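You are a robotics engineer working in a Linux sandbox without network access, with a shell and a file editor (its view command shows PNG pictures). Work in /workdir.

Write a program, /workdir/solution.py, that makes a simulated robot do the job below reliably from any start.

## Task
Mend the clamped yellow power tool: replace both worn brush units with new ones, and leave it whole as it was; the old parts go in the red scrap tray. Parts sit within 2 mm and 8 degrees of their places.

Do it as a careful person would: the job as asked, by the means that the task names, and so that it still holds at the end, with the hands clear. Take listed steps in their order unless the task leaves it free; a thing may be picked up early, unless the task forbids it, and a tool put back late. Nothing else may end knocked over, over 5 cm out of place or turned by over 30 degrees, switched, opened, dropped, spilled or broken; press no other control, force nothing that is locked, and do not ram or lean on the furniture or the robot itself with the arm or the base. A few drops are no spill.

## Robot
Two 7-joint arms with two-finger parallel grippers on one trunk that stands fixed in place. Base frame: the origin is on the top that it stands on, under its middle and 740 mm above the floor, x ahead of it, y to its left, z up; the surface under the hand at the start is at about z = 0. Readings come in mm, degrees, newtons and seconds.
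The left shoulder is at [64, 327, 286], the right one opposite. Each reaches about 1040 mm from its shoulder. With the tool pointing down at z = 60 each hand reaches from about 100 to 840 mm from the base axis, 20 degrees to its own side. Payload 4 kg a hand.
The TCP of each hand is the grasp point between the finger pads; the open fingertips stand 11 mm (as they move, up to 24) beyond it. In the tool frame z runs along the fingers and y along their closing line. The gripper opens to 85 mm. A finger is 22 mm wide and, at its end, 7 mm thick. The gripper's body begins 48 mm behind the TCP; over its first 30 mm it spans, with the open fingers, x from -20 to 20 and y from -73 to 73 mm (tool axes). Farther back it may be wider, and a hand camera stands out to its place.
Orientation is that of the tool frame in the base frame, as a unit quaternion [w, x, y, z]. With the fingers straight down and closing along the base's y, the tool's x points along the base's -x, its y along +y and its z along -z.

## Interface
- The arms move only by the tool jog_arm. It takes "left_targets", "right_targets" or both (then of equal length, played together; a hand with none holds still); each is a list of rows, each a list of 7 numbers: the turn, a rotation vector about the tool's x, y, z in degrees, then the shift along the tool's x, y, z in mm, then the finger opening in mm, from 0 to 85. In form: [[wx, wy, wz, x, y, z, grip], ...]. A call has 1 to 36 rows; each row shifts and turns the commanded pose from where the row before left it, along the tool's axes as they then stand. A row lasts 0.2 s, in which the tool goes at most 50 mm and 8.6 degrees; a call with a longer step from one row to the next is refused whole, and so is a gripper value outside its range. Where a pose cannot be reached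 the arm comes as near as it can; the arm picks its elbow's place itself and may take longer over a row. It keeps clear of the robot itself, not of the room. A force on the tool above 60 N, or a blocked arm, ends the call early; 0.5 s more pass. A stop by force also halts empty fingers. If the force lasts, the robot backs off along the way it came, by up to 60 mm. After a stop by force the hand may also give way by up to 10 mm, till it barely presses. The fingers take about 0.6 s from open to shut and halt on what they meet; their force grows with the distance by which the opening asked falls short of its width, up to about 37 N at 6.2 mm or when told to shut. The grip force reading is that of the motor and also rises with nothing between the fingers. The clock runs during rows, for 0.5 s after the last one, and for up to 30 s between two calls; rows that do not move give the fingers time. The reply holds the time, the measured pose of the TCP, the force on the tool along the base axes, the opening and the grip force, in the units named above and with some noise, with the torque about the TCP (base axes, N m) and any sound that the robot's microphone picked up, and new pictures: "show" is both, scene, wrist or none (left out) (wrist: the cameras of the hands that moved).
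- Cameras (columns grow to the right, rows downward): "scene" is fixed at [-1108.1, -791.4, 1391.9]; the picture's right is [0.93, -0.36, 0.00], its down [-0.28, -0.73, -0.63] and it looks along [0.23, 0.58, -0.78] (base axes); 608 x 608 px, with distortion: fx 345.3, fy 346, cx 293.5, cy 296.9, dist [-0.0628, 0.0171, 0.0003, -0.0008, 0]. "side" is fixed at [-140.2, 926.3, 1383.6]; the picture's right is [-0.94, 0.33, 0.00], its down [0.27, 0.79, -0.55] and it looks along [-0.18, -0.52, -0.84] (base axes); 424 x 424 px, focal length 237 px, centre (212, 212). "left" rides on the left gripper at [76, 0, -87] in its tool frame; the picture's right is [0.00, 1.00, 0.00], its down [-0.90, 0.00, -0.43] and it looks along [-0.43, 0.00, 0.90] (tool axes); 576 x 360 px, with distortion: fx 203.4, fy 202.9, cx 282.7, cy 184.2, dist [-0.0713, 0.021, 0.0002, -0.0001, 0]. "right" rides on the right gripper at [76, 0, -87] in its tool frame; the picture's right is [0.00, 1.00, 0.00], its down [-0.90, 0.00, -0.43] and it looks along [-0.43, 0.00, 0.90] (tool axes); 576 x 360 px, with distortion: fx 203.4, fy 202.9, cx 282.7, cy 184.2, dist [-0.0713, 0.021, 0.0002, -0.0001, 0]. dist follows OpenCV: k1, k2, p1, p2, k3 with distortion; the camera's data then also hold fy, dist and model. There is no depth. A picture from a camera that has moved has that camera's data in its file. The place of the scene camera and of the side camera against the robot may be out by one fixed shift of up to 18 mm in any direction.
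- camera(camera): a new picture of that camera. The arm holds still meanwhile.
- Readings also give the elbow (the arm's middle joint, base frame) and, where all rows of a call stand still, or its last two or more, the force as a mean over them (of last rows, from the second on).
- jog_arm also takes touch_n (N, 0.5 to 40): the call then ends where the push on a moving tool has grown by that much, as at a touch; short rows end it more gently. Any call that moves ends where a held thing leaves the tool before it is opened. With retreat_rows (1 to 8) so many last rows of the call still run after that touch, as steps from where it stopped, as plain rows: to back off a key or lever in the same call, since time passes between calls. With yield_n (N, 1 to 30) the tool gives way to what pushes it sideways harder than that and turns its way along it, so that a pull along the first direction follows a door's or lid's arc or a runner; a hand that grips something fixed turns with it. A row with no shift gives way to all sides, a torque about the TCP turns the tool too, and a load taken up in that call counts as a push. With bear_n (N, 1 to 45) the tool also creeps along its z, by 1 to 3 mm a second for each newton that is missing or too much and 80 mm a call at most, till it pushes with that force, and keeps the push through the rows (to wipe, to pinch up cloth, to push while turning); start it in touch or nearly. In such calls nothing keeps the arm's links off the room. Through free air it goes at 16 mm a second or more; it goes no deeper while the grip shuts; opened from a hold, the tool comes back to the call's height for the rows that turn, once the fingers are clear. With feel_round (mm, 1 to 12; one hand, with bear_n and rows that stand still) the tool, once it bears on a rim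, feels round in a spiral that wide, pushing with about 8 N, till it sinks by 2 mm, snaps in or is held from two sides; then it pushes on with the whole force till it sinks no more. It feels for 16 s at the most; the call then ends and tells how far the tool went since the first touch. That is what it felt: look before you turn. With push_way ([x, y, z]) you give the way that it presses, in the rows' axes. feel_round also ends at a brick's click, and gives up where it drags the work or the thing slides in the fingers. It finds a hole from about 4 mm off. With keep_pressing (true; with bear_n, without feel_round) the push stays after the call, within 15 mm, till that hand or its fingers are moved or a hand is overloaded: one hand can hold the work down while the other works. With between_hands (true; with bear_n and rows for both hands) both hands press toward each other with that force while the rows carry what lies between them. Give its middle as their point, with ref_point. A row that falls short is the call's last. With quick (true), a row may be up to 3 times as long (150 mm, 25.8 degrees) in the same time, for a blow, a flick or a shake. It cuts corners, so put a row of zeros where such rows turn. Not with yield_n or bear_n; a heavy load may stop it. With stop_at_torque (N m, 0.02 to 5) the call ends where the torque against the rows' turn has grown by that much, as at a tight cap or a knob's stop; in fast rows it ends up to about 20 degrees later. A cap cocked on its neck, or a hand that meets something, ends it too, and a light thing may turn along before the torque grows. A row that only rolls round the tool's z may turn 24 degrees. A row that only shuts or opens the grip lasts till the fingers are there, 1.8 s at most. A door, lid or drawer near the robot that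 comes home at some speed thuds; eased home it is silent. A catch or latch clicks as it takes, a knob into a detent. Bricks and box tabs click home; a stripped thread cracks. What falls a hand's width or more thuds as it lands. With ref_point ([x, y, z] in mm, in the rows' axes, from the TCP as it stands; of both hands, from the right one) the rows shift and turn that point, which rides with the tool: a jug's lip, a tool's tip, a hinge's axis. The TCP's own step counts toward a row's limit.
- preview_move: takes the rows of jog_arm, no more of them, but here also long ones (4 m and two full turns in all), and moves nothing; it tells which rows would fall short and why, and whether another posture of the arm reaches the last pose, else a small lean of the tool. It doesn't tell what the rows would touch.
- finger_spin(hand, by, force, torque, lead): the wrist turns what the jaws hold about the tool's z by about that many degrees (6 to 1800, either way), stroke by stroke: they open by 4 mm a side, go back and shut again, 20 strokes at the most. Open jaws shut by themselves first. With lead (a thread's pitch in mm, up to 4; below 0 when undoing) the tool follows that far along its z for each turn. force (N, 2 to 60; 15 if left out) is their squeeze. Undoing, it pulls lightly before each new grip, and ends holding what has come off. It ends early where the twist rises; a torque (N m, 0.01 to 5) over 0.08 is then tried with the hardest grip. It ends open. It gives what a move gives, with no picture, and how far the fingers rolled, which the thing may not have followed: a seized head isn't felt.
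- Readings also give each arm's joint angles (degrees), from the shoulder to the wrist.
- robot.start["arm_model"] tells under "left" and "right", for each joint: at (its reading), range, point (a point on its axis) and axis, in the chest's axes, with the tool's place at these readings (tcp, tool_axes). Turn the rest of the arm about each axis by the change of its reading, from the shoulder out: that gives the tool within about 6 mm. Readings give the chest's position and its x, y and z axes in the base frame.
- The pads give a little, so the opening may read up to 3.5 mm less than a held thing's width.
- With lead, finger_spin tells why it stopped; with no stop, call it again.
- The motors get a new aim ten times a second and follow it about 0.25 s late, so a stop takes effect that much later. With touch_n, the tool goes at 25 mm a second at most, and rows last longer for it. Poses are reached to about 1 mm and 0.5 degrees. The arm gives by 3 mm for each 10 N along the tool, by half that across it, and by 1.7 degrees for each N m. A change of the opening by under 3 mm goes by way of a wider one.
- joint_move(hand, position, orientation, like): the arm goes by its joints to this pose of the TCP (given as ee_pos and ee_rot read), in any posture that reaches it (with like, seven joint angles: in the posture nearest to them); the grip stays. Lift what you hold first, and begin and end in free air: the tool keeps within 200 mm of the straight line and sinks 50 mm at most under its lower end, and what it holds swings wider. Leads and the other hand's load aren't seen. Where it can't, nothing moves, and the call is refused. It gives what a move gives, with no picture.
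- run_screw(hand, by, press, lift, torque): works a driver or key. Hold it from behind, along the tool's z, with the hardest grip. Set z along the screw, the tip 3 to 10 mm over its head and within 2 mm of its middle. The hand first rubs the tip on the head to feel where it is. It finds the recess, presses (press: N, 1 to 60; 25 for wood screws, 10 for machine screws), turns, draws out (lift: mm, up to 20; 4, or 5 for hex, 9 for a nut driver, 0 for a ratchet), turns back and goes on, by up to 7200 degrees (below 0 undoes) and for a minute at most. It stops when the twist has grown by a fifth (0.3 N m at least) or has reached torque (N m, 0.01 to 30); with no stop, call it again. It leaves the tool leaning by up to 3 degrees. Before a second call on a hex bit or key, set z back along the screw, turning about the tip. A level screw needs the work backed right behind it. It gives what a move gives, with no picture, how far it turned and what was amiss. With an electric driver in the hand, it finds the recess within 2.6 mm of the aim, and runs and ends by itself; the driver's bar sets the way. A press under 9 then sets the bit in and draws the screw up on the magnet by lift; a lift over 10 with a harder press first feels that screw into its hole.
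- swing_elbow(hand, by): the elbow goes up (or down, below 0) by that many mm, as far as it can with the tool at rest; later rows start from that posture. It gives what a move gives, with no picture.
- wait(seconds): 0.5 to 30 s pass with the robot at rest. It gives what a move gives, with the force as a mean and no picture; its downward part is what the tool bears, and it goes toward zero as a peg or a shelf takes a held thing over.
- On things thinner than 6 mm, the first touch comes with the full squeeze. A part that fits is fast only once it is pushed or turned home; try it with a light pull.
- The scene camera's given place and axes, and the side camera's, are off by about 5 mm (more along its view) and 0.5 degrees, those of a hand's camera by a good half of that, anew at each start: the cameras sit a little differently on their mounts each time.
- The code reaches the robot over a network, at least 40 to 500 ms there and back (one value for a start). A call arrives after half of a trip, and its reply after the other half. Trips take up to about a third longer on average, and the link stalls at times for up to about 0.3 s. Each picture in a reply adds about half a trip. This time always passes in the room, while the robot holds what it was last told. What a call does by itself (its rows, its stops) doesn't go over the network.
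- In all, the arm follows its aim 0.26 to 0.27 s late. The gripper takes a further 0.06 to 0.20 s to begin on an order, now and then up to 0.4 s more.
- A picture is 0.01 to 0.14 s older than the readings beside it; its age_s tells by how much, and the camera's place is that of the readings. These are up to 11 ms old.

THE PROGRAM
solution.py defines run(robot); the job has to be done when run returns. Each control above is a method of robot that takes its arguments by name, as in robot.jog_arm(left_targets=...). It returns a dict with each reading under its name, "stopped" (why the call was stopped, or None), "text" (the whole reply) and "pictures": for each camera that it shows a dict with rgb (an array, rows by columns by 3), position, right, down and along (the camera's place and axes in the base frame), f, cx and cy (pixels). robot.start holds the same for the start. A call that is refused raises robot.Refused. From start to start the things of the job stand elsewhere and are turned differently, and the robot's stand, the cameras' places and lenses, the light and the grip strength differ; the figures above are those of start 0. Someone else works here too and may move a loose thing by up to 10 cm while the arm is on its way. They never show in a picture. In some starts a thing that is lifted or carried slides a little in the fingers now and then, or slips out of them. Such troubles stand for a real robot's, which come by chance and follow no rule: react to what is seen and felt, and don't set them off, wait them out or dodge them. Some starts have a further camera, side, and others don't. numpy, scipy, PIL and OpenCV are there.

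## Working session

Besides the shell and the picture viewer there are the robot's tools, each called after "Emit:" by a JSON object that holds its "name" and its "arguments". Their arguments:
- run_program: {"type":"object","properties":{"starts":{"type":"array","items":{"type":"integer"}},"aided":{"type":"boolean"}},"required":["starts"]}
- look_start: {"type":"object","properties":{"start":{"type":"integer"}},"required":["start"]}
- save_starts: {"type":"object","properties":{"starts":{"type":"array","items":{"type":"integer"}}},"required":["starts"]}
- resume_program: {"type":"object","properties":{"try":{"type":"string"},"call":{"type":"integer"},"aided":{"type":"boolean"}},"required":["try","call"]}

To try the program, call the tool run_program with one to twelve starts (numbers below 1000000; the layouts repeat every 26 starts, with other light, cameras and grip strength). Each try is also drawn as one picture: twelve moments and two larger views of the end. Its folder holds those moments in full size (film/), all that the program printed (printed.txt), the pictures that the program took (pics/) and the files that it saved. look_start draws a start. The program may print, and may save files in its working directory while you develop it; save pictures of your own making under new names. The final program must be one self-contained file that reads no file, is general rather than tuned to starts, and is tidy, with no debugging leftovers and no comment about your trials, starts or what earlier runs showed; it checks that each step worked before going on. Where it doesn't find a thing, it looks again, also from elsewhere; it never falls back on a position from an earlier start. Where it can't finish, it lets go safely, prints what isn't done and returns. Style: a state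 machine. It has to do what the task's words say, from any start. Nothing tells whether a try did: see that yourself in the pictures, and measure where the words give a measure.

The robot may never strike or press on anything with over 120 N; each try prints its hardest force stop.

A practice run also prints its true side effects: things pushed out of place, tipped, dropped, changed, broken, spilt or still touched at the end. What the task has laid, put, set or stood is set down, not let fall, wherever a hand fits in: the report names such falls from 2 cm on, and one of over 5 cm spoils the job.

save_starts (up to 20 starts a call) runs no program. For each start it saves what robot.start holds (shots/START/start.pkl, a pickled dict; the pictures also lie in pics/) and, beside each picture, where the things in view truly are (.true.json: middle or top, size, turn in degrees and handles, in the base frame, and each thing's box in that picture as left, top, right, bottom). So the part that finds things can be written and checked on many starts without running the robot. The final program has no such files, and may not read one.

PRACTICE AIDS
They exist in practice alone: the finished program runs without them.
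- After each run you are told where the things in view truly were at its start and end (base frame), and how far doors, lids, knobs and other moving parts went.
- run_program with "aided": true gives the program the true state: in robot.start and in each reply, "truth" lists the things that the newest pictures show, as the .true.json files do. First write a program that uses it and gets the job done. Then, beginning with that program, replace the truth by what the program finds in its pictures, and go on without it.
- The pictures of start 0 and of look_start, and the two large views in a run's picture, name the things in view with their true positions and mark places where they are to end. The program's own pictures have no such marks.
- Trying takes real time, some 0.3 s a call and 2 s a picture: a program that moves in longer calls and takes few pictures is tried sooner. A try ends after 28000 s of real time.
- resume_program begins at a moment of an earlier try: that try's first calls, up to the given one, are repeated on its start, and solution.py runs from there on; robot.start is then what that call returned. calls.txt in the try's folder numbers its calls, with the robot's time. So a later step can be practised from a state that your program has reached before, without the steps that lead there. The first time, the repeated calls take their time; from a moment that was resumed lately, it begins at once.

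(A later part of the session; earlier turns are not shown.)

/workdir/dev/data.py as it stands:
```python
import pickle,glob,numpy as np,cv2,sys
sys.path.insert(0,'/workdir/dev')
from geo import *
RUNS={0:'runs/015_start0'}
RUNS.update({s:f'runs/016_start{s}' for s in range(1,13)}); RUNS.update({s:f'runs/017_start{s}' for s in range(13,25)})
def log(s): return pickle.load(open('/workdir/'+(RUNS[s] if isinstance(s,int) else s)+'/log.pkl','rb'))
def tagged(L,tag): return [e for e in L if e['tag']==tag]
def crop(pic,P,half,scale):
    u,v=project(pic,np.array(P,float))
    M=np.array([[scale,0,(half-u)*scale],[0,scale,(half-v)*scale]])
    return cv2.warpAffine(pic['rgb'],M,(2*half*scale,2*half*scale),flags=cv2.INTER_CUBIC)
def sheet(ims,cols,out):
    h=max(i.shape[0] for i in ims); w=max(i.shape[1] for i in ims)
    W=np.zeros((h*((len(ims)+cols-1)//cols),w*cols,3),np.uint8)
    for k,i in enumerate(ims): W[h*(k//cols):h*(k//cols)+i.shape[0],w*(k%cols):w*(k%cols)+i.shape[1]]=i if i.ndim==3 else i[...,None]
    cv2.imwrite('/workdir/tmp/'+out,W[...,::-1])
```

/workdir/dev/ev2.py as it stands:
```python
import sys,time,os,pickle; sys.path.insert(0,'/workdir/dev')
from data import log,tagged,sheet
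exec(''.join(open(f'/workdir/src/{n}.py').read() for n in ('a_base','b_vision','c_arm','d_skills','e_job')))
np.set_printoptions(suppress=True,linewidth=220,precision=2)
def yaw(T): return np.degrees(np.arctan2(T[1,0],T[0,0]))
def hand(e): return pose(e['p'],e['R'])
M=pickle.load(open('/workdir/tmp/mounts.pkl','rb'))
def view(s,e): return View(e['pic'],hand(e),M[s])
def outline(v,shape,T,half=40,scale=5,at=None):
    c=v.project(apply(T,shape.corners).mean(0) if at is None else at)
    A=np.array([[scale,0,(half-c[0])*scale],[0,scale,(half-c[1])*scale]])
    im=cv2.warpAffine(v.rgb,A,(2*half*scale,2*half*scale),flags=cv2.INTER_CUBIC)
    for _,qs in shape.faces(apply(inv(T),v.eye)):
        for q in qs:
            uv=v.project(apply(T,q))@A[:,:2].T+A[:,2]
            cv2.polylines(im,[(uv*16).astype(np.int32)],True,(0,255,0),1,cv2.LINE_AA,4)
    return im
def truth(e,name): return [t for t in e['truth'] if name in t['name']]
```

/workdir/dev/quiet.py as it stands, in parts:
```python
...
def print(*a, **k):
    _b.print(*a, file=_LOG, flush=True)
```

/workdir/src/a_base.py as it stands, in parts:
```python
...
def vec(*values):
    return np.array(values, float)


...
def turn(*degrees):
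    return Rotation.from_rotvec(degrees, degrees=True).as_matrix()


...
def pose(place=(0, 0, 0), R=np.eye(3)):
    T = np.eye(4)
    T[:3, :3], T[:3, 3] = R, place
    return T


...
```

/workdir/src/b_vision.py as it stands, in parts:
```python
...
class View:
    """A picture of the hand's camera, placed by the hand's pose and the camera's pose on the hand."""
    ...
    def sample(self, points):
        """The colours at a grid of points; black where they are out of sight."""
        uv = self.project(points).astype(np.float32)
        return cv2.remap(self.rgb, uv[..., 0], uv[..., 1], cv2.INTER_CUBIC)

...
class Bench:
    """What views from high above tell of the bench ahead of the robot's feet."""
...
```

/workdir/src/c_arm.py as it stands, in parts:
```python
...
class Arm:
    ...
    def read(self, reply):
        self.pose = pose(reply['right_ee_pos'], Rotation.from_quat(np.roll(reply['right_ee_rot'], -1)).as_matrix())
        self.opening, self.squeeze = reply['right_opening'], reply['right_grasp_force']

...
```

```bash
cd /workdir; f(){ awk '/DROP/{f=1} f' runs/026_start$1/log.txt | sed 's/| tail[^|]*//g; s/| red[^|]*//; s/| worn \[[0-9]*\.0, -2[^|]*//g' | grep -v '^      scan' | cut -c1-200; }; f 1 | head -42; echo; f 12 | grep -n -B14 -A10 'force' | sed -n '1,5p' >/dev/null; f 12 | grep -E '==|look|match|previews|suggested|changes|fit' | head -60
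```

```text
   DROP at [138. 100. 170.]
   #146 t226 n13  [139.5 102.  169.4] yaw -171.3 z[ 0.  0. -1.] f [0.5, 0.1, 0.2] open 3.8 0.0  heard: thud
== check_pockets cover=parked ['empty', 'empty'] scrapped=2 real 405 tail[[318,-324]] new [[136,101],[28,163]] scra[[32,-208]]
   #148 t230 n17  [150.1 -30.3 170.8] yaw 90.2 z[ 0. -0. -1.] f [-0.3, 0.0, 1.2] open 3.8 0.0  
   #149 t232 n5  [149.5 -31.  151.7] yaw 90.2 z[ 0. -0. -1.] f [-0.3, -0.1, -0.7] open 3.8 0.0  
   look 21 | new  [83.0, 16.0, 8.0] y-140.0 t90 
      content empty
      content empty
== fetch_unit cover=parked ['empty', 'empty'] scrapped=2 real 415 tail[[318,-324]] new [[136,101],[28,163]] scra[[32,-208]]
   #152 t236 n16  [168.9 101.6 150.6] yaw 179.8 z[-0.  0. -1.] f [0.2, -0.3, 0.5] open 3.8 0.2  
   #153 t237 n4  [171.  100.3 134.6] yaw 179.8 z[-0. -0. -1.] f [-0.4, -0.8, 0.7] open 3.8 0.1  
   look 22 | new  [25.0, 166.0, 17.0] y-78.0 t0 | new  [83.0, 16.0, 8.0] y-140.0 t90 
      match new brush unit 
      match new brush unit 0.55 [137.6 111.8   8.7] yaw 0.0 z[1. 0. 0.]
   #156 t243 n7  [169.4 100.6 219.9] yaw 179.8 z[-0.  0. -1.] f [0.7, 0.0, 0.3] open 3.8 0.0  
   look 23 | new  [25.0, 166.0, 17.0] y-78.0 t0 | new  [83.0, 16.0, 8.0] y-140.0 t90 
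      suggested new brush unit [87. 18.]
   #159 t253 n16  [ 87.  -18.5 222.3] yaw 90.3 z[ 0.  0. -1.] f [0.1, 0.3, 0.5] open 3.8 0.1  
   #160 t255 n7  [ 87.3 -18.1 129.7] yaw 90.3 z[ 0.  0. -1.] f [0.6, 0.0, -0.6] open 3.8 0.1  
   #161 t257 n9 {'touch_n': 8} [ 86.7 -17.8  95.3] yaw 90.1 z[-0.  0. -1.] f [-0.2, 0.1, 0.2] open 3.8 0.0  
   look 24 | new  [83.0, 16.0, 8.0] y-140.0 t90 
      match new brush unit 0.71 [70.6 18.6  7.8] yaw 75.0 z[-0.97  0.26  0.  ]
== retreat cover=parked ['empty', 'empty'] scrapped=2 real 480 tail[[318,-324]] new [[83,17],[28,163]] scra[[32,-208]]
      previews refused 6 right hand would fall short: row 9, 10, 11, 12, 13, 14, 15, 16, 17, 18, 19 (row 9: the arm would meet the robot's body; short by 4.0 mm and 8.0 degrees; no clea
   #170 t264 n8  [ 86.5 -17.9 219.6] yaw 90.1 z[-0.  0. -1.] f [0.0, 0.6, -0.5] open 3.8 0.1  
   #171 t268 n16  [170.5 101.  218.4] yaw 179.7 z[-0. -0. -1.] f [0.0, -0.6, 0.1] open 3.8 0.0  
== fetch_unit cover=parked ['empty', 'empty'] scrapped=2 real 487 tail[[318,-324]] new [[83,17],[28,163]] scra[[32,-208]]
   #173 t272 n16  [ 82.9 -18.8 219.2] yaw 90.2 z[ 0. -0. -1.] f [-0.1, -0.2, 0.8] open 3.8 0.0  
   #174 t274 n7  [ 82.2 -18.5 130. ] yaw 90.2 z[ 0. -0. -1.] f [-0.2, 0.4, 0.6] open 3.8 0.0  
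   #175 t276 n9 {'touch_n': 8} [ 83.6 -18.6  95.4] yaw 90.2 z[ 0. -0. -1.] f [-0.4, 0.9, 0.1] open 3.8 0.1  
   look 25 | new  [83.0, 16.0, 8.0] y-140.0 t90 
      match new brush unit 0.70 [70.6 18.6  7.8] yaw 75.0 z[-0.97  0.26  0.  ]
== retreat cover=parked ['empty', 'empty'] scrapped=2 real 521 tail[[318,-324]] new [[83,17],[28,163]] scra[[32,-208]]
      previews refused 6 right hand would fall short: row 9, 10, 11, 12, 13, 14, 15, 16, 17, 18, 19 (row 9: the arm would meet the robot's body; short by 3.0 mm and 8.0 degrees; no clea
   #184 t282 n6  [ 83.3 -18.6 135.1] yaw 90.2 z[ 0. -0. -1.] f [0.1, 0.4, -0.3] open 3.8 0.0  
   #185 t286 n16  [170.9 101.  133.9] yaw 179.7 z[-0.01  0.   -1.  ] f [-0.3, -0.2, -0.3] open 3.8 0.0  
== fetch_unit cover=parked ['empty', 'empty'] scrapped=2 real 530 tail[[318,-324]] new [[83,17],[28,163]] scra[[32,-208]]
   #187 t290 n16  [ 83.2 -18.6 135. ] yaw 90.2 z[ 0.  0. -1.] f [0.1, 0.7, 0.3] open 3.8 0.1  
   #188 t291 n3  [ 83.3 -18.6 130.5] yaw 90.2 z[ 0.  0. -1.] f [0.2, -0.4, 1.3] open 3.8 0.1  
   #189 t294 n9 {'touch_n': 8} [ 82.8 -18.8  94.9] yaw 90.2 z[ 0.  0. -1.] f [-0.8, -0.1, -0.2] open 3.8 0.2  
   look 26 | new  [83.0, 16.0, 8.0] y-140.0 t90 
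      match new brush unit 0.70 [70.6 18.6  7.8] yaw 75.0 z[-0.97  0.26  0.  ]

== check_pockets cover=parked ['empty', 'empty'] scrapped=2 real 368 tail[[318,-324]] new [[158,46],[9,152]] scra[[31,-209]]
   look 20 
== fetch_unit cover=parked ['empty', 'empty'] scrapped=2 real 378 tail[[318,-324]] new [[158,46],[9,152]] scra[[31,-209]]
   look 21 
      match new brush unit 0.63 [192.3  99.8  -0. ] yaw 180.0 z[ 0.  0. -1.]
      match new brush unit 
   look 22 | new  [340.0, -277.0, 7.0] y-83.0 t90 
      suggested new brush unit [ 272. -288.]
   look 23 | new  [340.0, -277.0, 7.0] y-83.0 t90 
      match new brush unit 
      match new brush unit 0.49 [ 282.8 -304.6    8.7] yaw -90.0 z[-0. -1.  0.]
   look 24 | new  [8.0, 155.0, 17.0] y-107.0 t0 | new  [340.0, -277.0, 7.0] y-83.0 t90 
      match new brush unit 0.80 [ 10.8 153.9  24.5] yaw 165.0 z[0. 0. 1.]
   look 25 | new  [8.0, 155.0, 17.0] y-107.0 t0 
      match new brush unit 0.73 [ 11.6 153.6  24.5] yaw 160.0 z[0. 0. 1.]
      fit 2v [  9.5 154.4  29.5] yaw 162.3 z[0. 0. 1.] q 0.77 moved [ 2.3 -0.   5. ]
   look 26 | new  [8.0, 155.0, 17.0] y-107.0 t0 
      fit 1v [  9.7 154.6  29.5] yaw 162.8 z[0. 0. 1.] q 0.64 moved [-0.1 -0.3  0. ]
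== seat_unit cover=parked ['empty', 'empty'] scrapped=2 real 498 tail[[318,-324]] scra[[31,-209]]
   look 27 | new  [168.0, 17.0, 90.0] y-89.0 t1 | new  [340.0, -277.0, 7.0] y-83.0 t90 
      fit 1v [169.3  17.2 103.4] yaw -179.7 z[-0.   -0.02  1.  ] q 0.79 moved [ 0.  -0.   0.5]
== press_unit cover=parked ['loose', 'empty'] scrapped=2 real 534 tail[[318,-324]] scra[[31,-209]]
== check_pockets cover=parked ['new', 'empty'] scrapped=2 real 552 tail[[318,-324]] scra[[31,-209]]
   look 28 | new  [168.0, 17.0, 59.0] y-90.0 t0 
== fetch_unit cover=parked ['new', 'empty'] scrapped=2 real 563 tail[[318,-324]] scra[[31,-209]]
   look 29 | new  [168.0, 17.0, 59.0] y-90.0 t0 | new  [340.0, -277.0, 7.0] y-83.0 t90 
   look 30 | new  [168.0, 17.0, 59.0] y-90.0 t0 | new  [340.0, -277.0, 7.0] y-83.0 t90 
      changes new brush unit [ 33. 196.] [  52. -222.] [442. 199.] [485. 197.] [ 503. -167.]
      changes new brush unit [  50. -220.] [495. 117.]
      suggested new brush unit [382. -44.]
   look 31 | new  [168.0, 17.0, 59.0] y-90.0 t0 
   look 32 | new  [168.0, 17.0, 59.0] y-90.0 t0 
      changes new brush unit [ -92. -115.] [ -0. 162.] [ 14. 206.] [156. 242.]
      changes new brush unit [ -24. -264.] [ -22. -227.] [  5. 156.] [  14. -226.] [ 16. 200.] [  47. -228.]
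      suggested new brush unit [ -24. -270.] [-103. -123.]
   look 33 | new  [340.0, -277.0, 7.0] y-83.0 t90 
      match new brush unit 
      match new brush unit 
   look 34 
      match new brush unit 
      match new brush unit 
   look 35 | new  [340.0, -277.0, 7.0] y-83.0 t90 
   look 36 | new  [340.0, -277.0, 7.0] y-83.0 t90 
      suggested new brush unit
   look 37 | new  [168.0, 17.0, 59.0] y-90.0 t0 | new  [340.0, -277.0, 7.0] y-83.0 t90 
   look 38 | new  [168.0, 17.0, 59.0] y-90.0 t0 | new  [340.0, -277.0, 7.0] y-83.0 t90 
      suggested new brush unit [313. 323.]
      previews refused 4 right hand would fall short: row 14, 15, 16, 17, 18, 19 (row 14: the arm would meet the other arm; short by 21.0 mm and 3.0 degrees; another posture of the arm 
   look 39 | new  [168.0, 17.0, 59.0] y-90.0 t0 
      match new brush unit 
      match new brush unit 0.58 [315.7 330.5  -0. ] yaw 180.0 z[ 0.  0. -1.]
== retreat cover=parked ['new', 'empty'] scrapped=2 real 806 tail[[318,-324]] new [[314,330]] scra[[31,-209]]
      previews refused 6 right hand would fall short: row 1, 2, 3, 4, 5, 6, 7, 8, 9, 10, 11, 12, 13, 14, 15, 16, 17, 18, 19 (row 1: the arm would meet the other arm; short by 71.0 mm an
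== fetch_unit cover=parked ['new', 'empty'] scrapped=2 real 820 tail[[318,-324]] new [[314,330]] scra[[31,-209]]
      previews refused 9 right hand would fall short: row 14, 15, 16, 17, 18, 19 (row 14: the arm would meet the other arm; short by 26.0 mm and 4.0 degrees; another posture of the arm 
   look 40 | new  [168.0, 17.0, 59.0] y-90.0 t0 
      match new brush unit 
      match new brush unit 0.58 [315.7 330.5  -0. ] yaw 180.0 z[ 0.  0. -1.]
== retreat cover=parked ['new', 'empty'] scrapped=2 real 854 tail[[318,-324]] new [[314,330]] scra[[31,-209]]
      previews refused 6 right hand would fall short: row 1, 2, 3, 4, 5, 6, 7, 8, 9, 10, 11, 12, 13, 14, 15, 16, 17, 18, 19 (row 1: the arm would meet the other arm; short by 68.0 mm an
```

```bash
cd /workdir; grep -n -B12 -A6 -E 'stopped.*(above|overload|60|too)' runs/026_start12/log.txt | cut -c1-220 | head -60; grep -n 'stopped' runs/026_start12/log.txt | cut -c1-200
```

```text
57:   #50 t82 n16 {'touch_n': 3} [ 317.3 -324.6   22.8] yaw 0.8 z[-0.   -0.02 -1.  ] f [-0.4, -0.2, 1.2] open 57.7 22.9 stopped in row 9 (right hand): the force 
85:   #75 t121 n16 {'touch_n': 3} [  41.4 -200.3   46.3] yaw -177.0 z[ 0.31 -0.31 -0.9 ] f [-0.1, 0.3, 1.4] open 15.9 22.8 stopped in row 9 (right hand): the force 
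119:   #104 t163 n16 {'touch_n': 3} [   1.6 -199.    45.7] yaw -177.1 z[ 0.31 -0.31 -0.9 ] f [-1.0, 0.0, 0.6] open 15.7 22.8 stopped in row 9 (right hand): the force 
208:   #176 t291 n10 {'touch_n': 6} [172.2  17.1  87.5] yaw -179.7 z[ 0.  0. -1.] f [-0.2, 0.3, 0.6] open 15.9 22.7 stopped in row 10 (right hand): the forc 
209:   #177 t293 n6 {'touch_n': 10} [172.2  17.2  87.4] yaw -179.7 z[ 0.  0. -1.] f [0.7, -0.9, 1.2] open 15.9 22.4 stopped in row 6 (right hand): the force 
238:   #200 t337 n10  [420.8 -39.6 225.1] yaw -179.7 z[ 0.06  0.13 -0.99] f [-0.3, -1.3, 1.4] open 85.2 0.0 stopped in row 6 (right hand): the force 
```

```bash
cd /workdir; sed -n 218,262p runs/026_start12/log.txt | cut -c1-200 | sed 's/| tail.*//'; cat > /tmp/t8.py <<'E'
exec(open('/workdir/dev/ev2.py').read())
L=log('runs/026_start12')
cv2.imwrite('/workdir/tmp/t8.png',np.vstack([np.hstack([L[i]['pic']['rgb'] for i in a]) for a in ((0,29),(30,35),(36,23))])[...,::-1])
E
python3 /tmp/t8.py
```

```text
      proud -0.95
== check_pockets cover=parked ['new', 'empty'] scrapped=2 real 552 tail[[318,-324]] scra[[31,-209]]
   #187 t307 n6  [172.6  17.6 151.2] yaw 180.0 z[ 0.  0. -1.] f [-0.6, 0.0, -0.4] open 0.0 18.0  
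   #188 t310 n16  [151.5 -29.1 151. ] yaw 90.3 z[-0. -0. -1.] f [0.6, -0.2, -0.2] open 0.0 17.9  
   look 28 | new  [168.0, 17.0, 59.0] y-90.0 t0 
      content new
      content empty
== fetch_unit cover=parked ['new', 'empty'] scrapped=2 real 563 tail[[318,-324]] scra[[31,-209]]
   #191 t313 n10  [152.7 -29.7 330. ] yaw 90.3 z[-0. -0. -1.] f [0.5, -0.2, 0.0] open 0.0 18.1  
   #192 t315 n3  [152.7 -29.7 329.8] yaw 89.8 z[-0. -0. -1.] f [-0.5, 0.1, 0.2] open 85.2 0.1  
   #193 t319 n16  [230.4  20.1 329.4] yaw 180.0 z[-0.   -0.01 -1.  ] f [0.1, 0.0, 0.0] open 85.2 0.0  
   look 29 | new  [168.0, 17.0, 59.0] y-90.0 t0 | new  [340.0, -277.0, 7.0] y-83.0 t90 
   #196 t321 n7  [230.5 -59.8 330.5] yaw 180.0 z[-0.   -0.01 -1.  ] f [-0.4, 0.2, -0.2] open 85.2 0.1  
   look 30 | new  [168.0, 17.0, 59.0] y-90.0 t0 | new  [340.0, -277.0, 7.0] y-83.0 t90 
      scan new brush unit 0.61 [ 277. -288.] | 0.60 [171.  16.] | 0.60 [504. 416.] | 0.60 [428. 405.] | 0.59 [193.  94.] | 0.58 [106.  94.]
      changes new brush unit [ 33. 196.] [  52. -222.] [442. 199.] [485. 197.] [ 503. -167.]
      scan new brush unit 0.61 [170.  29.] | 0.59 [430. 416.] | 0.59 [ 273. -295.] | 0.58 [169. 129.] | 0.58 [504. 440.] | 0.56 [131. -25.]
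      changes new brush unit [  50. -220.] [495. 117.]
      suggested new brush unit [382. -44.]
   #199 t335 n10  [418.2 -43.9 330.5] yaw 179.9 z[ 0. -0. -1.] f [0.1, -0.3, -0.6] open 85.2 0.1  
   #200 t337 n10  [420.8 -39.6 225.1] yaw -179.7 z[ 0.06  0.13 -0.99] f [-0.3, -1.3, 1.4] open 85.2 0.0 stopped in row 6 (right hand): the force 
   #201 t339 n10  [416.8 -40.9 330.1] yaw 179.8 z[-0.   -0.03 -1.  ] f [-0.5, 0.2, -0.4] open 85.2 0.1  
   #203 t345 n27  [115.7  -8.8 330.6] yaw 1.3 z[-0.26  0.15 -0.95] f [-0.2, 0.7, -0.7] open 85.2 0.1  
   #204 t347 n8  [115.2 -10.2 215.9] yaw 1.2 z[-0.26  0.16 -0.95] f [0.1, 0.2, 0.3] open 85.2 0.0  
   look 31 | new  [168.0, 17.0, 59.0] y-90.0 t0 
   #207 t350 n7  [114.6  74.2 213.8] yaw 0.0 z[-0.26 -0.01 -0.97] f [0.4, 1.1, -0.7] open 85.2 0.1  
   look 32 | new  [168.0, 17.0, 59.0] y-90.0 t0 
      scan new brush unit 0.65 [160.  26.] | 0.58 [104. 144.] | 0.55 [156. 138.] | 0.54 [187. 103.] | 0.51 [172. -84.]
      changes new brush unit [ -92. -115.] [ -0. 162.] [ 14. 206.] [156. 242.]
      scan new brush unit 0.69 [188.  89.] | 0.52 [123. -47.] | 0.50 [110. 104.]
      changes new brush unit [ -24. -264.] [ -22. -227.] [  5. 156.] [  14. -226.] [ 16. 200.] [  47. -228.]
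      suggested new brush unit [ -24. -270.] [-103. -123.]
   #210 t368 n27  [ -16.  -244.   217.2] yaw -177.9 z[ 0.26 -0.27 -0.93] f [0.6, -0.2, -0.4] open 85.2 0.0  
   #211 t370 n7  [ -16.1 -243.   131.2] yaw -177.9 z[ 0.26 -0.27 -0.93] f [0.3, 0.4, 0.2] open 85.2 0.1  
   #212 t372 n8 {'touch_n': 8} [ -16.3 -244.6   98.2] yaw -177.9 z[ 0.26 -0.27 -0.92] f [0.5, 0.7, -0.8] open 85.2 0.1  
   look 33 | new  [340.0, -277.0, 7.0] y-83.0 t90 
      match new brush unit 
      match new brush unit 
   #215 t378 n4  [ -15.7 -244.4  110.4] yaw -177.9 z[ 0.26 -0.27 -0.93] f [0.4, -0.3, -0.3] open 85.2 0.0  
   #216 t382 n13  [ -69.4 -123.5  111.4] yaw 180.0 z[ 0.   -0.01 -1.  ] f [0.4, 0.7, 0.6] open 85.2 0.1  
   #217 t383 n5 {'touch_n': 8} [ -68.1 -123.8   95.2] yaw -180.0 z[-0.  0. -1.] f [0.6, -0.4, 0.9] open 85.2 0.1  
   look 34 
      match new brush unit 
      match new brush unit 
   #220 t390 n11  [ -67.4 -123.   330.3] yaw -180.0 z[-0.  0. -1.] f [0.6, 0.0, 1.1] open 85.2 0.0  
```

View /workdir/tmp/t8.png

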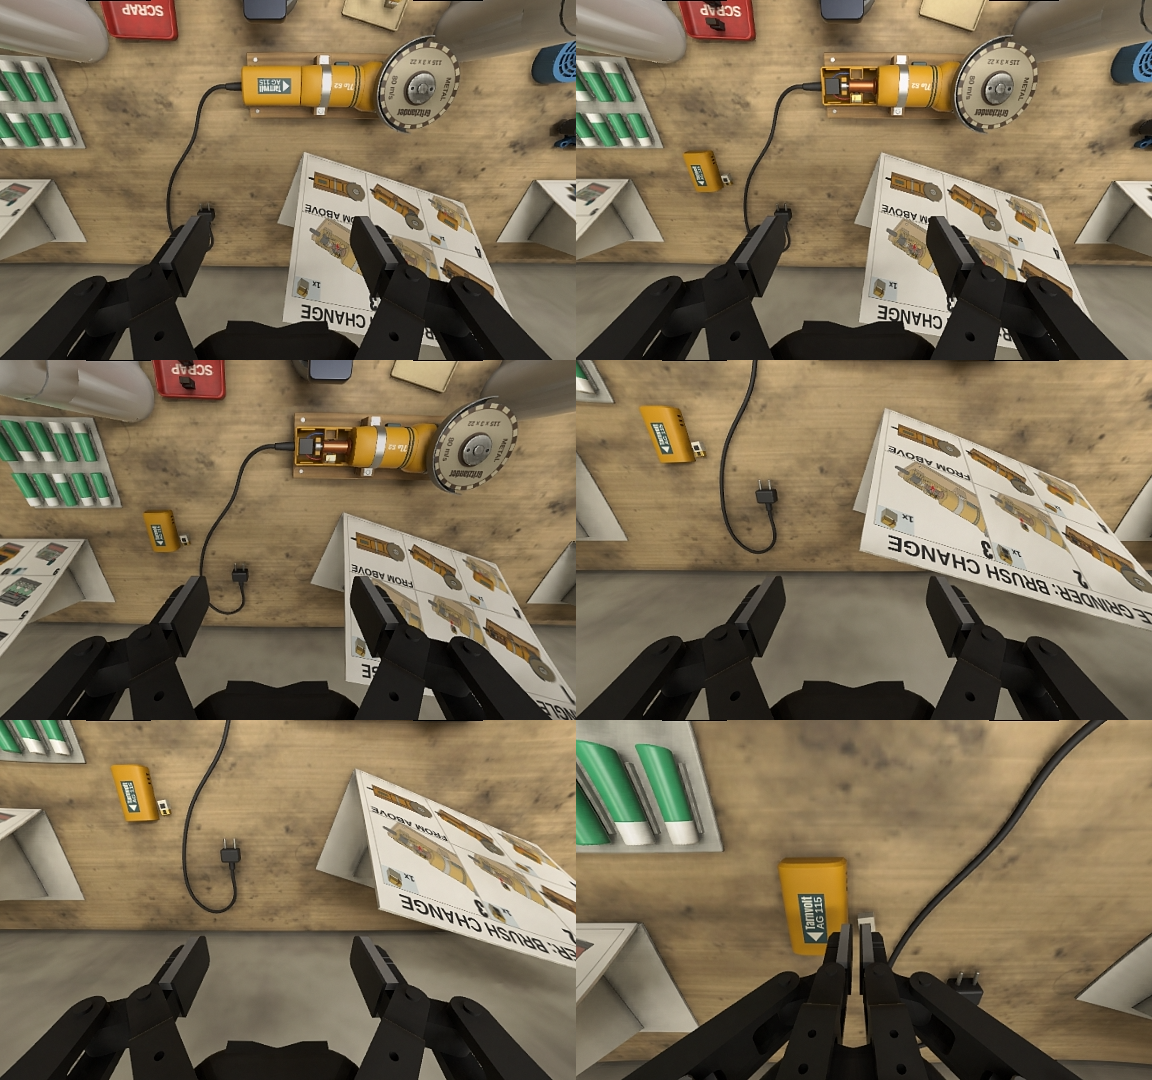

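```bash
cd /workdir; f(){ awk '/DROP/{f=1} f' runs/026_start$1/log.txt | sed 's/| tail[^|]*//g; s/| red[^|]*//; s/| new[^|]*//g' | grep -v '^      scan' | cut -c1-200; }; f 19 | sed -n 12,50p; f 17 | sed -n 14,80p; grep -n 'stopped' runs/026_start17/log.txt | cut -c1-150
```

```text
   #75 t127 n16  [151.1 -29.2 151. ] yaw 90.0 z[ 0.01 -0.   -1.  ] f [-0.6, 0.0, -0.1] open 2.0 0.0  
   look 12 | worn [242.0, 40.0, 8.0] y86.0 t90 | worn [134.0, 17.0, 59.0] y90.0 t0 
      content empty
      content worn
== gather_unit cover=parked ['empty', 'worn'] scrapped=0 real 216 tail[[318,-324]] new [[2,212],[20,170]] worn[[169,18]] scra[[30,-210]]
   #78 t131 n16  [204.5  17.  151.6] yaw 180.0 z[ 0. -0. -1.] f [0.5, 0.7, 0.2] open 2.0 0.1  
   #79 t133 n5  [204.2  17.5 131. ] yaw 180.0 z[-0. -0. -1.] f [0.3, -0.3, -0.4] open 2.0 0.1  
   #80 t135 n9 {'touch_n': 8} [204.6  18.   94.8] yaw 180.0 z[ 0. -0. -1.] f [-0.3, 0.6, 0.3] open 2.0 0.0  
   look 13 | worn [242.0, 40.0, 8.0] y86.0 t90 | worn [134.0, 17.0, 59.0] y90.0 t0 
      match worn brush unit 
      match worn brush unit 
   #83 t139 n11  [204.9  18.  330.5] yaw 180.0 z[ 0.  0. -1.] f [0.6, 0.0, 0.0] open 2.0 0.0  
   #84 t141 n3  [204.9  18.  330.4] yaw 180.0 z[ 0.  0. -1.] f [0.7, 0.2, 0.1] open 85.3 0.0  
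   #85 t143 n5  [230.8  19.2 330.1] yaw 179.9 z[-0.  0. -1.] f [-0.4, -0.6, 0.1] open 85.3 0.0  
   look 14 | worn [242.0, 40.0, 8.0] y86.0 t90 | worn [134.0, 17.0, 59.0] y90.0 t0 
   #88 t145 n7  [230.3 -60.3 329.7] yaw 179.9 z[ 0.  0. -1.] f [0.3, -0.1, 0.1] open 85.3 0.1  
   look 15 | worn [242.0, 40.0, 8.0] y86.0 t90 | worn [134.0, 17.0, 59.0] y90.0 t0 
      changes worn brush unit [243.  40.]
      changes worn brush unit [244.  40.] [465. 126.]
      suggested worn brush unit [240.  37.]
   #91 t152 n27  [115.4  -9.9 329.7] yaw 1.6 z[-0.26  0.17 -0.95] f [0.5, -0.4, -0.4] open 85.3 0.1  
   #92 t154 n8  [114.6 -10.8 214.9] yaw 1.6 z[-0.26  0.17 -0.95] f [-0.5, -0.6, 0.2] open 85.3 0.0  
   look 16 | worn [134.0, 17.0, 59.0] y90.0 t0 
   #95 t156 n7  [114.9  75.8 215.3] yaw -0.1 z[-0.26  0.01 -0.97] f [0.3, -0.2, -0.2] open 85.3 0.0  
   look 17 | worn [134.0, 17.0, 59.0] y90.0 t0 
      changes worn brush unit 
      changes worn brush unit [  35. -285.]
      suggested worn brush unit
== pull_unit cover=parked ['empty', 'worn'] scrapped=0 real 263 tail[[318,-324]] new [[2,212],[20,170]] scra[[30,-210]]
      previews refused 2 right hand would fall short: row 15, 16, 17, 18, 19 (row 15: the arm would meet the robot's body; short by 3.0 mm and 7.0 degrees; another posture of the arm re
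   #100 t159 n3  [115.   75.6 215.3] yaw -0.3 z[-0.26 -0.   -0.97] f [0.7, -0.9, -0.1] open 30.5 0.1  
   #101 t165 n27  [130.   16.8 215.5] yaw 179.8 z[-0. -0. -1.] f [-0.5, 0.3, -0.3] open 30.5 0.0  
   #102 t167 n7  [130.2  16.8 130.8] yaw 179.8 z[-0. -0. -1.] f [0.1, -0.6, -0.2] open 30.5 0.1  
   #103 t169 n6 {'touch_n': 8} [130.   17.1 107.3] yaw 179.9 z[-0. -0. -1.] f [-0.1, 0.0, 0.0] open 30.1 0.1  
   #104 t171 n6 {'touch_n': 4} [130.3  17.1  88.2] yaw -179.7 z[ 0. -0. -1.] f [0.7, 0.3, 0.7] open 30.4 0.1  
   #105 t172 n3  [130.3  17.2  88.2] yaw -179.7 z[ 0. -0. -1.] f [-0.8, 0.1, 0.2] open 16.2 23.0  
   #106 t173 n2  [130.3  17.2  88.2] yaw -179.7 z[ 0. -0. -1.] f [-0.4, 0.6, 0.2] open 16.2 22.5  
   #107 t176 n6  [129.6  16.3 102.5] yaw -179.7 z[ 0. -0. -1.] f [-0.1, 0.2, -0.5] open 16.2 22.9  
== scrap_unit cover=parked ['empty', 'empty'] scrapped=0 real 297 tail[[318,-324]] new [[2,212],[20,170]] scra[[30,-210]]
      content empty
      content worn
== gather_unit cover=parked ['empty', 'worn'] scrapped=0 real 231 tail[[318,-324]] new [[26,200],[20,157]] worn[[163,-50]] scra[[32,-212]]
   #79 t146 n16  [230.2 -50.3 150.6] yaw 180.0 z[-0.37 -0.   -0.93] f [0.2, 0.4, -0.5] open 3.4 0.0  
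   #80 t148 n5  [231.1 -50.7 129.1] yaw 180.0 z[-0.37 -0.   -0.93] f [0.5, -0.2, -0.2] open 3.4 0.1  
   #81 t151 n13 {'touch_n': 8} [230.5 -49.7  75.7] yaw 180.0 z[-0.37 -0.   -0.93] f [0.0, -0.9, 0.3] open 3.4 0.1  
   look 13 | worn [225.0, -39.0, 7.0] y28.0 t90 | worn [134.0, 17.0, 59.0] y90.0 t0 
      match worn brush unit 
      match worn brush unit 
   #84 t156 n12  [230.1 -50.  330.2] yaw 180.0 z[-0.37 -0.   -0.93] f [0.6, -1.0, -0.1] open 3.4 0.1  
   #85 t158 n3  [230.2 -50.  330. ] yaw 180.0 z[-0.37 -0.   -0.93] f [0.4, 1.1, 0.3] open 85.1 0.0  
   #86 t160 n7  [228.6  19.2 330. ] yaw 179.7 z[ 0.  0. -1.] f [0.3, -0.5, 0.1] open 85.1 0.0  
   look 14 | worn [225.0, -39.0, 7.0] y28.0 t90 | worn [134.0, 17.0, 59.0] y90.0 t0 
   #89 t163 n7  [229.9 -59.8 330.3] yaw 179.7 z[ 0.  0. -1.] f [0.4, -0.1, -0.1] open 85.1 0.1  
   look 15 | worn [225.0, -39.0, 7.0] y28.0 t90 | worn [134.0, 17.0, 59.0] y90.0 t0 
      changes worn brush unit [225. -38.] [467. 208.] [ 490. -241.] [ 504. -237.] [ 510. -212.]
      changes worn brush unit [226. -39.]
      suggested worn brush unit [226. -39.] [ 496. -243.] [ 511. -255.]
   #92 t167 n6  [259.9 -38.9 330. ] yaw 179.8 z[ 0.  0. -1.] f [1.2, -0.4, 0.4] open 85.1 0.0  
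   #93 t169 n10  [260.1 -38.6 130.3] yaw -179.8 z[-0.  0. -1.] f [-0.1, -0.3, 0.6] open 85.1 0.0  
   #94 t172 n9 {'touch_n': 8} [261.3 -38.6  95. ] yaw -179.8 z[-0.  0. -1.] f [-0.4, -0.7, -0.3] open 85.1 0.1  
   look 16 | worn [225.0, -39.0, 7.0] y28.0 t90 
      match worn brush unit 0.81 [218.7 -28.1   6. ] yaw -60.0 z[-0.5   0.87  0.  ]
   #97 t175 n3  [260.9 -39.1  95. ] yaw -179.8 z[-0.  0. -1.] f [0.0, 0.7, -0.1] open 41.9 0.0  
   #98 t177 n7  [224.2 -38.8  94.8] yaw 164.9 z[ 0.  0. -1.] f [-0.5, 0.2, 0.4] open 42.4 0.1  
   #99 t180 n12 {'touch_n': 8} [224.5 -38.3  45.4] yaw 164.9 z[ 0.  0. -1.] f [0.0, -0.3, -0.2] open 42.1 0.0  
   #100 t182 n6 {'touch_n': 4} [224.3 -38.9  25.3] yaw 164.9 z[ 0.  0. -1.] f [-0.3, 0.5, -0.3] open 42.1 0.0  
   #101 t184 n3  [224.3 -38.9  25.4] yaw 164.9 z[ 0.  0. -1.] f [0.2, 0.6, -0.3] open 28.0 41.9  
   #102 t185 n2  [224.3 -38.9  25.4] yaw 164.9 z[ 0.  0. -1.] f [0.4, 0.3, 0.2] open 28.0 41.7  
   #103 t187 n5  [224.2 -39.   38.8] yaw 164.9 z[ 0.  0. -1.] f [1.0, -0.6, 0.6] open 28.0 41.8  
== scrap_unit cover=parked ['empty', 'worn'] scrapped=0 real 303 tail[[318,-324]] new [[26,200],[20,157]] scra[[32,-212]]
   #105 t189 n7  [225.2 -38.1 127.5] yaw 164.9 z[ 0.  0. -1.] f [-0.3, 0.1, 0.2] open 28.0 41.4  
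   #106 t192 n11  [  39.6 -185.7  129.1] yaw -178.0 z[ 0.26 -0.26 -0.93] f [-0.4, -0.3, -1.0] open 28.0 41.3  
   #107 t195 n8 {'touch_n': 8} [  38.8 -185.4   97.4] yaw -178.1 z[ 0.26 -0.27 -0.93] f [-0.2, 0.3, -0.3] open 28.0 41.6  
   look 17 | worn [44.0, -190.0, 81.0] y43.0 t113 | worn [134.0, 17.0, 59.0] y90.0 t0 
      match scrap tray 0.82 [  31.1 -207.1   22. ] yaw 90.0 z[0. 0. 1.]
      soot 0
   #110 t197 n4  [  41.7 -201.    97.9] yaw -176.9 z[ 0.31 -0.31 -0.9 ] f [0.0, -0.4, -0.2] open 28.0 41.8  
   #111 t200 n10 {'touch_n': 8} [  41.4 -201.5   57.5] yaw -176.9 z[ 0.31 -0.31 -0.9 ] f [-0.3, 0.4, 0.1] open 28.0 42.1  
   #112 t203 n16 {'touch_n': 3} [  41.5 -200.7   34.5] yaw -176.9 z[ 0.31 -0.31 -0.9 ] f [0.0, 0.4, 1.0] open 28.0 41.8 stopped in row 10 (right hand): the forc 
   #113 t205 n3  [  41.5 -200.5   35.2] yaw -176.9 z[ 0.31 -0.31 -0.9 ] f [0.3, 0.1, 3.4] open 44.1 0.0  
   #114 t207 n6  [  32.4 -192.6   61.3] yaw -176.9 z[ 0.31 -0.31 -0.9 ] f [-0.2, 0.3, 0.1] open 44.1 0.1  
== check_tray cover=parked ['empty', 'worn'] scrapped=0 real 347 tail[[318,-324]] new [[26,200],[20,157]] scra[[31,-207]]
   #116 t209 n6  [  33.1 -191.2   97.7] yaw -176.9 z[ 0.31 -0.31 -0.9 ] f [-0.2, 0.0, -0.1] open 44.1 0.1  
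   #117 t211 n5  [  40.  -180.8   97.4] yaw -177.7 z[ 0.26 -0.27 -0.93] f [-0.2, 0.2, -0.2] open 44.1 0.1  
   look 18 | worn [51.0, -204.0, 11.0] y44.0 t90 | worn [134.0, 17.0, 59.0] y90.0 t0 
      match scrap tray 0.79 [  30.5 -201.9   22. ] yaw 90.0 z[0. 0. 1.]
      soot 448
== pull_unit cover=parked ['empty', 'worn'] scrapped=1 real 354 tail[[318,-324]] new [[26,200],[20,157]] scra[[30,-202]]
   #120 t214 n6  [  40.3 -180.4  133.7] yaw -177.7 z[ 0.26 -0.27 -0.93] f [0.6, 0.6, -1.0] open 44.1 0.1  
   #121 t215 n3  [  40.3 -180.4  133.6] yaw -177.7 z[ 0.26 -0.27 -0.93] f [-0.3, 0.3, -0.3] open 29.8 0.0  
   #122 t218 n11  [131.2  17.8 134.6] yaw -179.8 z[ 0. -0. -1.] f [-0.2, 0.5, -0.2] open 29.8 0.1  
   #123 t220 n2  [130.   17.1 131. ] yaw -179.8 z[ 0. -0. -1.] f [-0.2, 0.0, -0.3] open 29.8 0.1  
   #124 t222 n6 {'touch_n': 8} [129.3  16.1 107. ] yaw -179.8 z[ 0. -0. -1.] f [0.0, 0.5, 0.3] open 29.8 0.0  
   #125 t224 n6 {'touch_n': 4} [129.7  16.8  88.3] yaw -179.8 z[ 0. -0. -1.] f [-0.2, -0.4, 1.0] open 29.8 0.1  
   #126 t225 n3  [129.7  16.9  88.1] yaw -179.8 z[ 0.  0. -1.] f [0.2, -1.1, 0.1] open 16.0 41.5  
   #127 t226 n2  [129.7  16.9  88.2] yaw -179.8 z[ 0.  0. -1.] f [0.0, 0.3, -0.4] open 16.0 41.4  
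   #128 t229 n6  [128.7  17.2 102.6] yaw -179.8 z[ 0.  0. -1.] f [0.3, 1.0, -0.1] open 16.0 41.4  
== scrap_unit cover=parked ['empty', 'empty'] scrapped=1 real 380 tail[[318,-324]] new [[26,200],[20,157]] scra[[30,-202]]
   #130 t231 n6  [129.7  16.6 145.9] yaw -179.8 z[ 0.  0. -1.] f [0.3, 0.4, -0.8] open 16.0 41.9  
   #131 t234 n10  [  87.9 -179.2  146.3] yaw 178.0 z[-0.26 -0.26 -0.93] f [-0.5, 0.0, -0.2] open 16.0 41.6  
   #132 t235 n4  [  89.2 -178.4  129.9] yaw 177.9 z[-0.26 -0.26 -0.93] f [0.7, 0.3, -0.3] open 16.0 41.3  
   #133 t238 n12 {'touch_n': 8} [  89.6 -176.8   78. ] yaw 177.9 z[-0.26 -0.26 -0.93] f [-0.1, 0.8, 0.0] open 16.0 41.6  
   look 19 | worn [51.0, -204.0, 11.0] y44.0 t90 | worn [86.0, -185.0, 50.0] y92.0 t22 
      match scrap tray 0.71 [  30.5 -201.9   22. ] yaw 90.0 z[0. 0. 1.]
      soot 413
   #136 t241 n5  [  90.2 -177.   109.3] yaw 177.9 z[-0.26 -0.26 -0.93] f [0.4, -0.2, 0.4] open 16.0 42.1  
57:   #50 t95 n16 {'touch_n': 3} [ 318.9 -325.4   23.5] yaw 90.2 z[ 0.01 -0.01 -1.  ] f [-0.1, -0.5, -0.8] open 58.2 41.7 stopped in row 9 (right hand
129:   #112 t203 n16 {'touch_n': 3} [  41.5 -200.7   34.5] yaw -176.9 z[ 0.31 -0.31 -0.9 ] f [0.0, 0.4, 1.0] open 28.0 41.8 stopped in row 10 (right h
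159:   #139 t249 n16 {'touch_n': 3} [   1.8 -192.5   44.7] yaw -177.3 z[ 0.31 -0.31 -0.9 ] f [0.4, 0.6, 1.0] open 16.0 42.4 stopped in row 10 (right h
202:   #174 t313 n10 {'touch_n': 6} [171.9  17.5  87.6] yaw -179.8 z[-0.  0. -1.] f [-0.6, -0.7, 0.6] open 15.7 38.0 stopped in row 10 (right hand): t
203:   #175 t315 n6 {'touch_n': 10} [171.9  17.4  87.6] yaw -179.8 z[ 0.  0. -1.] f [-0.1, -0.3, 0.8] open 15.7 38.7 stopped in row 6 (right hand): th
210:   #182 t327 n11 {'touch_n': 12} [172.2  17.   94.9] yaw -179.8 z[ 0.  0. -1.] f [-0.5, -0.7, 0.1] open 0.0 31.9 stopped in row 11 (right hand): t
246:   #211 t382 n10 {'touch_n': 6} [130.9  16.8  90.1] yaw 0.0 z[ 0. -0. -1.] f [1.5, 0.1, 0.9] open 16.0 38.1 stopped in row 9 (right hand): the for
247:   #212 t385 n6 {'touch_n': 10} [130.9  16.9  90.1] yaw 0.0 z[ 0. -0. -1.] f [0.4, -0.7, 1.2] open 16.0 37.5 stopped in row 6 (right hand): the fo
255:   #220 t398 n11 {'touch_n': 12} [129.6  17.1  94.8] yaw 0.2 z[-0. -0. -1.] f [-0.4, 0.3, -0.1] open 0.0 31.5 stopped in row 11 (right hand): the 
292:   #250 t452 n11 {'touch_n': 15} [150.9   5.8  79.2] yaw 90.0 z[ 0.01  0.   -1.  ] f [-0.2, -0.1, 1.4] open 57.8 42.1 stopped in row 11 (right han
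```

```bash
cd /workdir; cat > /tmp/t10.py <<'E'
exec(open('/workdir/dev/ev2.py').read())
import glob
from scipy.ndimage import maximum_filter1d
ims=[]; seen=set()
for d in sorted(glob.glob('runs/02[346]_start*')):
    s=int(d.split('start')[1])
    if s in seen: continue
    seen.add(s)
    L=log(d); mount=L[-1]['mount']; vs=[View(e['pic'],hand(e),mount) for e in L[:2]]
    home=pose((151,5.7,82.4),turn(0,0,90)); b=Bench(vs,home)
    large=b.height>0
    new=np.minimum(maximum_filter1d(np.maximum(4*3*np.cumsum(large,0)*large,b.height),17,axis=1),290)
    lf=[t for t in L[0]['truth'] if t['name']=='grinder leaflet'][0]
    if not ims: print(lf)
    a=vs[0].sample(Bench.SPOTS); a=np.uint8(a*0.5+np.stack([new*0.4,b.height*0.4,0*new],-1))
    c=vec(*lf['centre'][:2]); R=turn(0,0,lf['yaw'])[:2,:2]; sz=vec(*lf['size'][:2])
    P=[c+R@(sz/2*k) for k in ((1,1),(1,-1),(-1,-1),(-1,1))]
    cv2.polylines(a,[np.int32([((p[1]+660)/3,(p[0]-150)/3) for p in P])],True,(0,0,255),1)
    cv2.putText(a,str(s),(200,160),0,0.6,(255,255,255),1); ims.append(a)
    # under-estimate of the true tent
    q=(Bench.SPOTS[...,:2]-c)@R; long=int(sz[1]>sz[0]); true=np.where(abs(q[...,long])<sz[long]/2,np.maximum(0,1-abs(q[...,1-long])/(sz[1-long]/2))*lf['size'][2],0)
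    m=Bench.SPOTS[...,1]<250
    print(s,'under old %.0f new %.0f'%((true-b.height)[m].max(),(true-new)[m].max()))
while len(ims)%4: ims.append(ims[0]*0)
cv2.imwrite('/workdir/tmp/t10.png',np.vstack([np.hstack(ims[i:i+4]) for i in range(0,len(ims),4)])[...,::-1])
E
python3 /tmp/t10.py
```

```text
{'name': 'grinder leaflet', 'centre': [421.0, 223.0, 133.0], 'size': [420.0, 193.0, 265.0], 'yaw': -103.0, 'tilt': 0, 'foot_top_z': [0.0, 265.0]}
0 under old 215 new 5
10 under old 209 new 0
11 under old 217 new 0
14 under old 214 new 0
2 under old 205 new 0
20 under old 199 new 0
21 under old 181 new 0
4 under old 215 new 1
5 under old 214 new 0
7 under old 96 new 0
8 under old 120 new 0
9 under old 194 new 0
1 under old 227 new 5
12 under old 226 new 14
13 under old 219 new 13
15 under old 205 new 4
17 under old 202 new 0
18 under old 215 new 0
19 under old 177 new 0
22 under old 213 new 0
23 under old 215 new 0
24 under old 201 new 0
25 under old 214 new 12
3 under old 206 new 0
```

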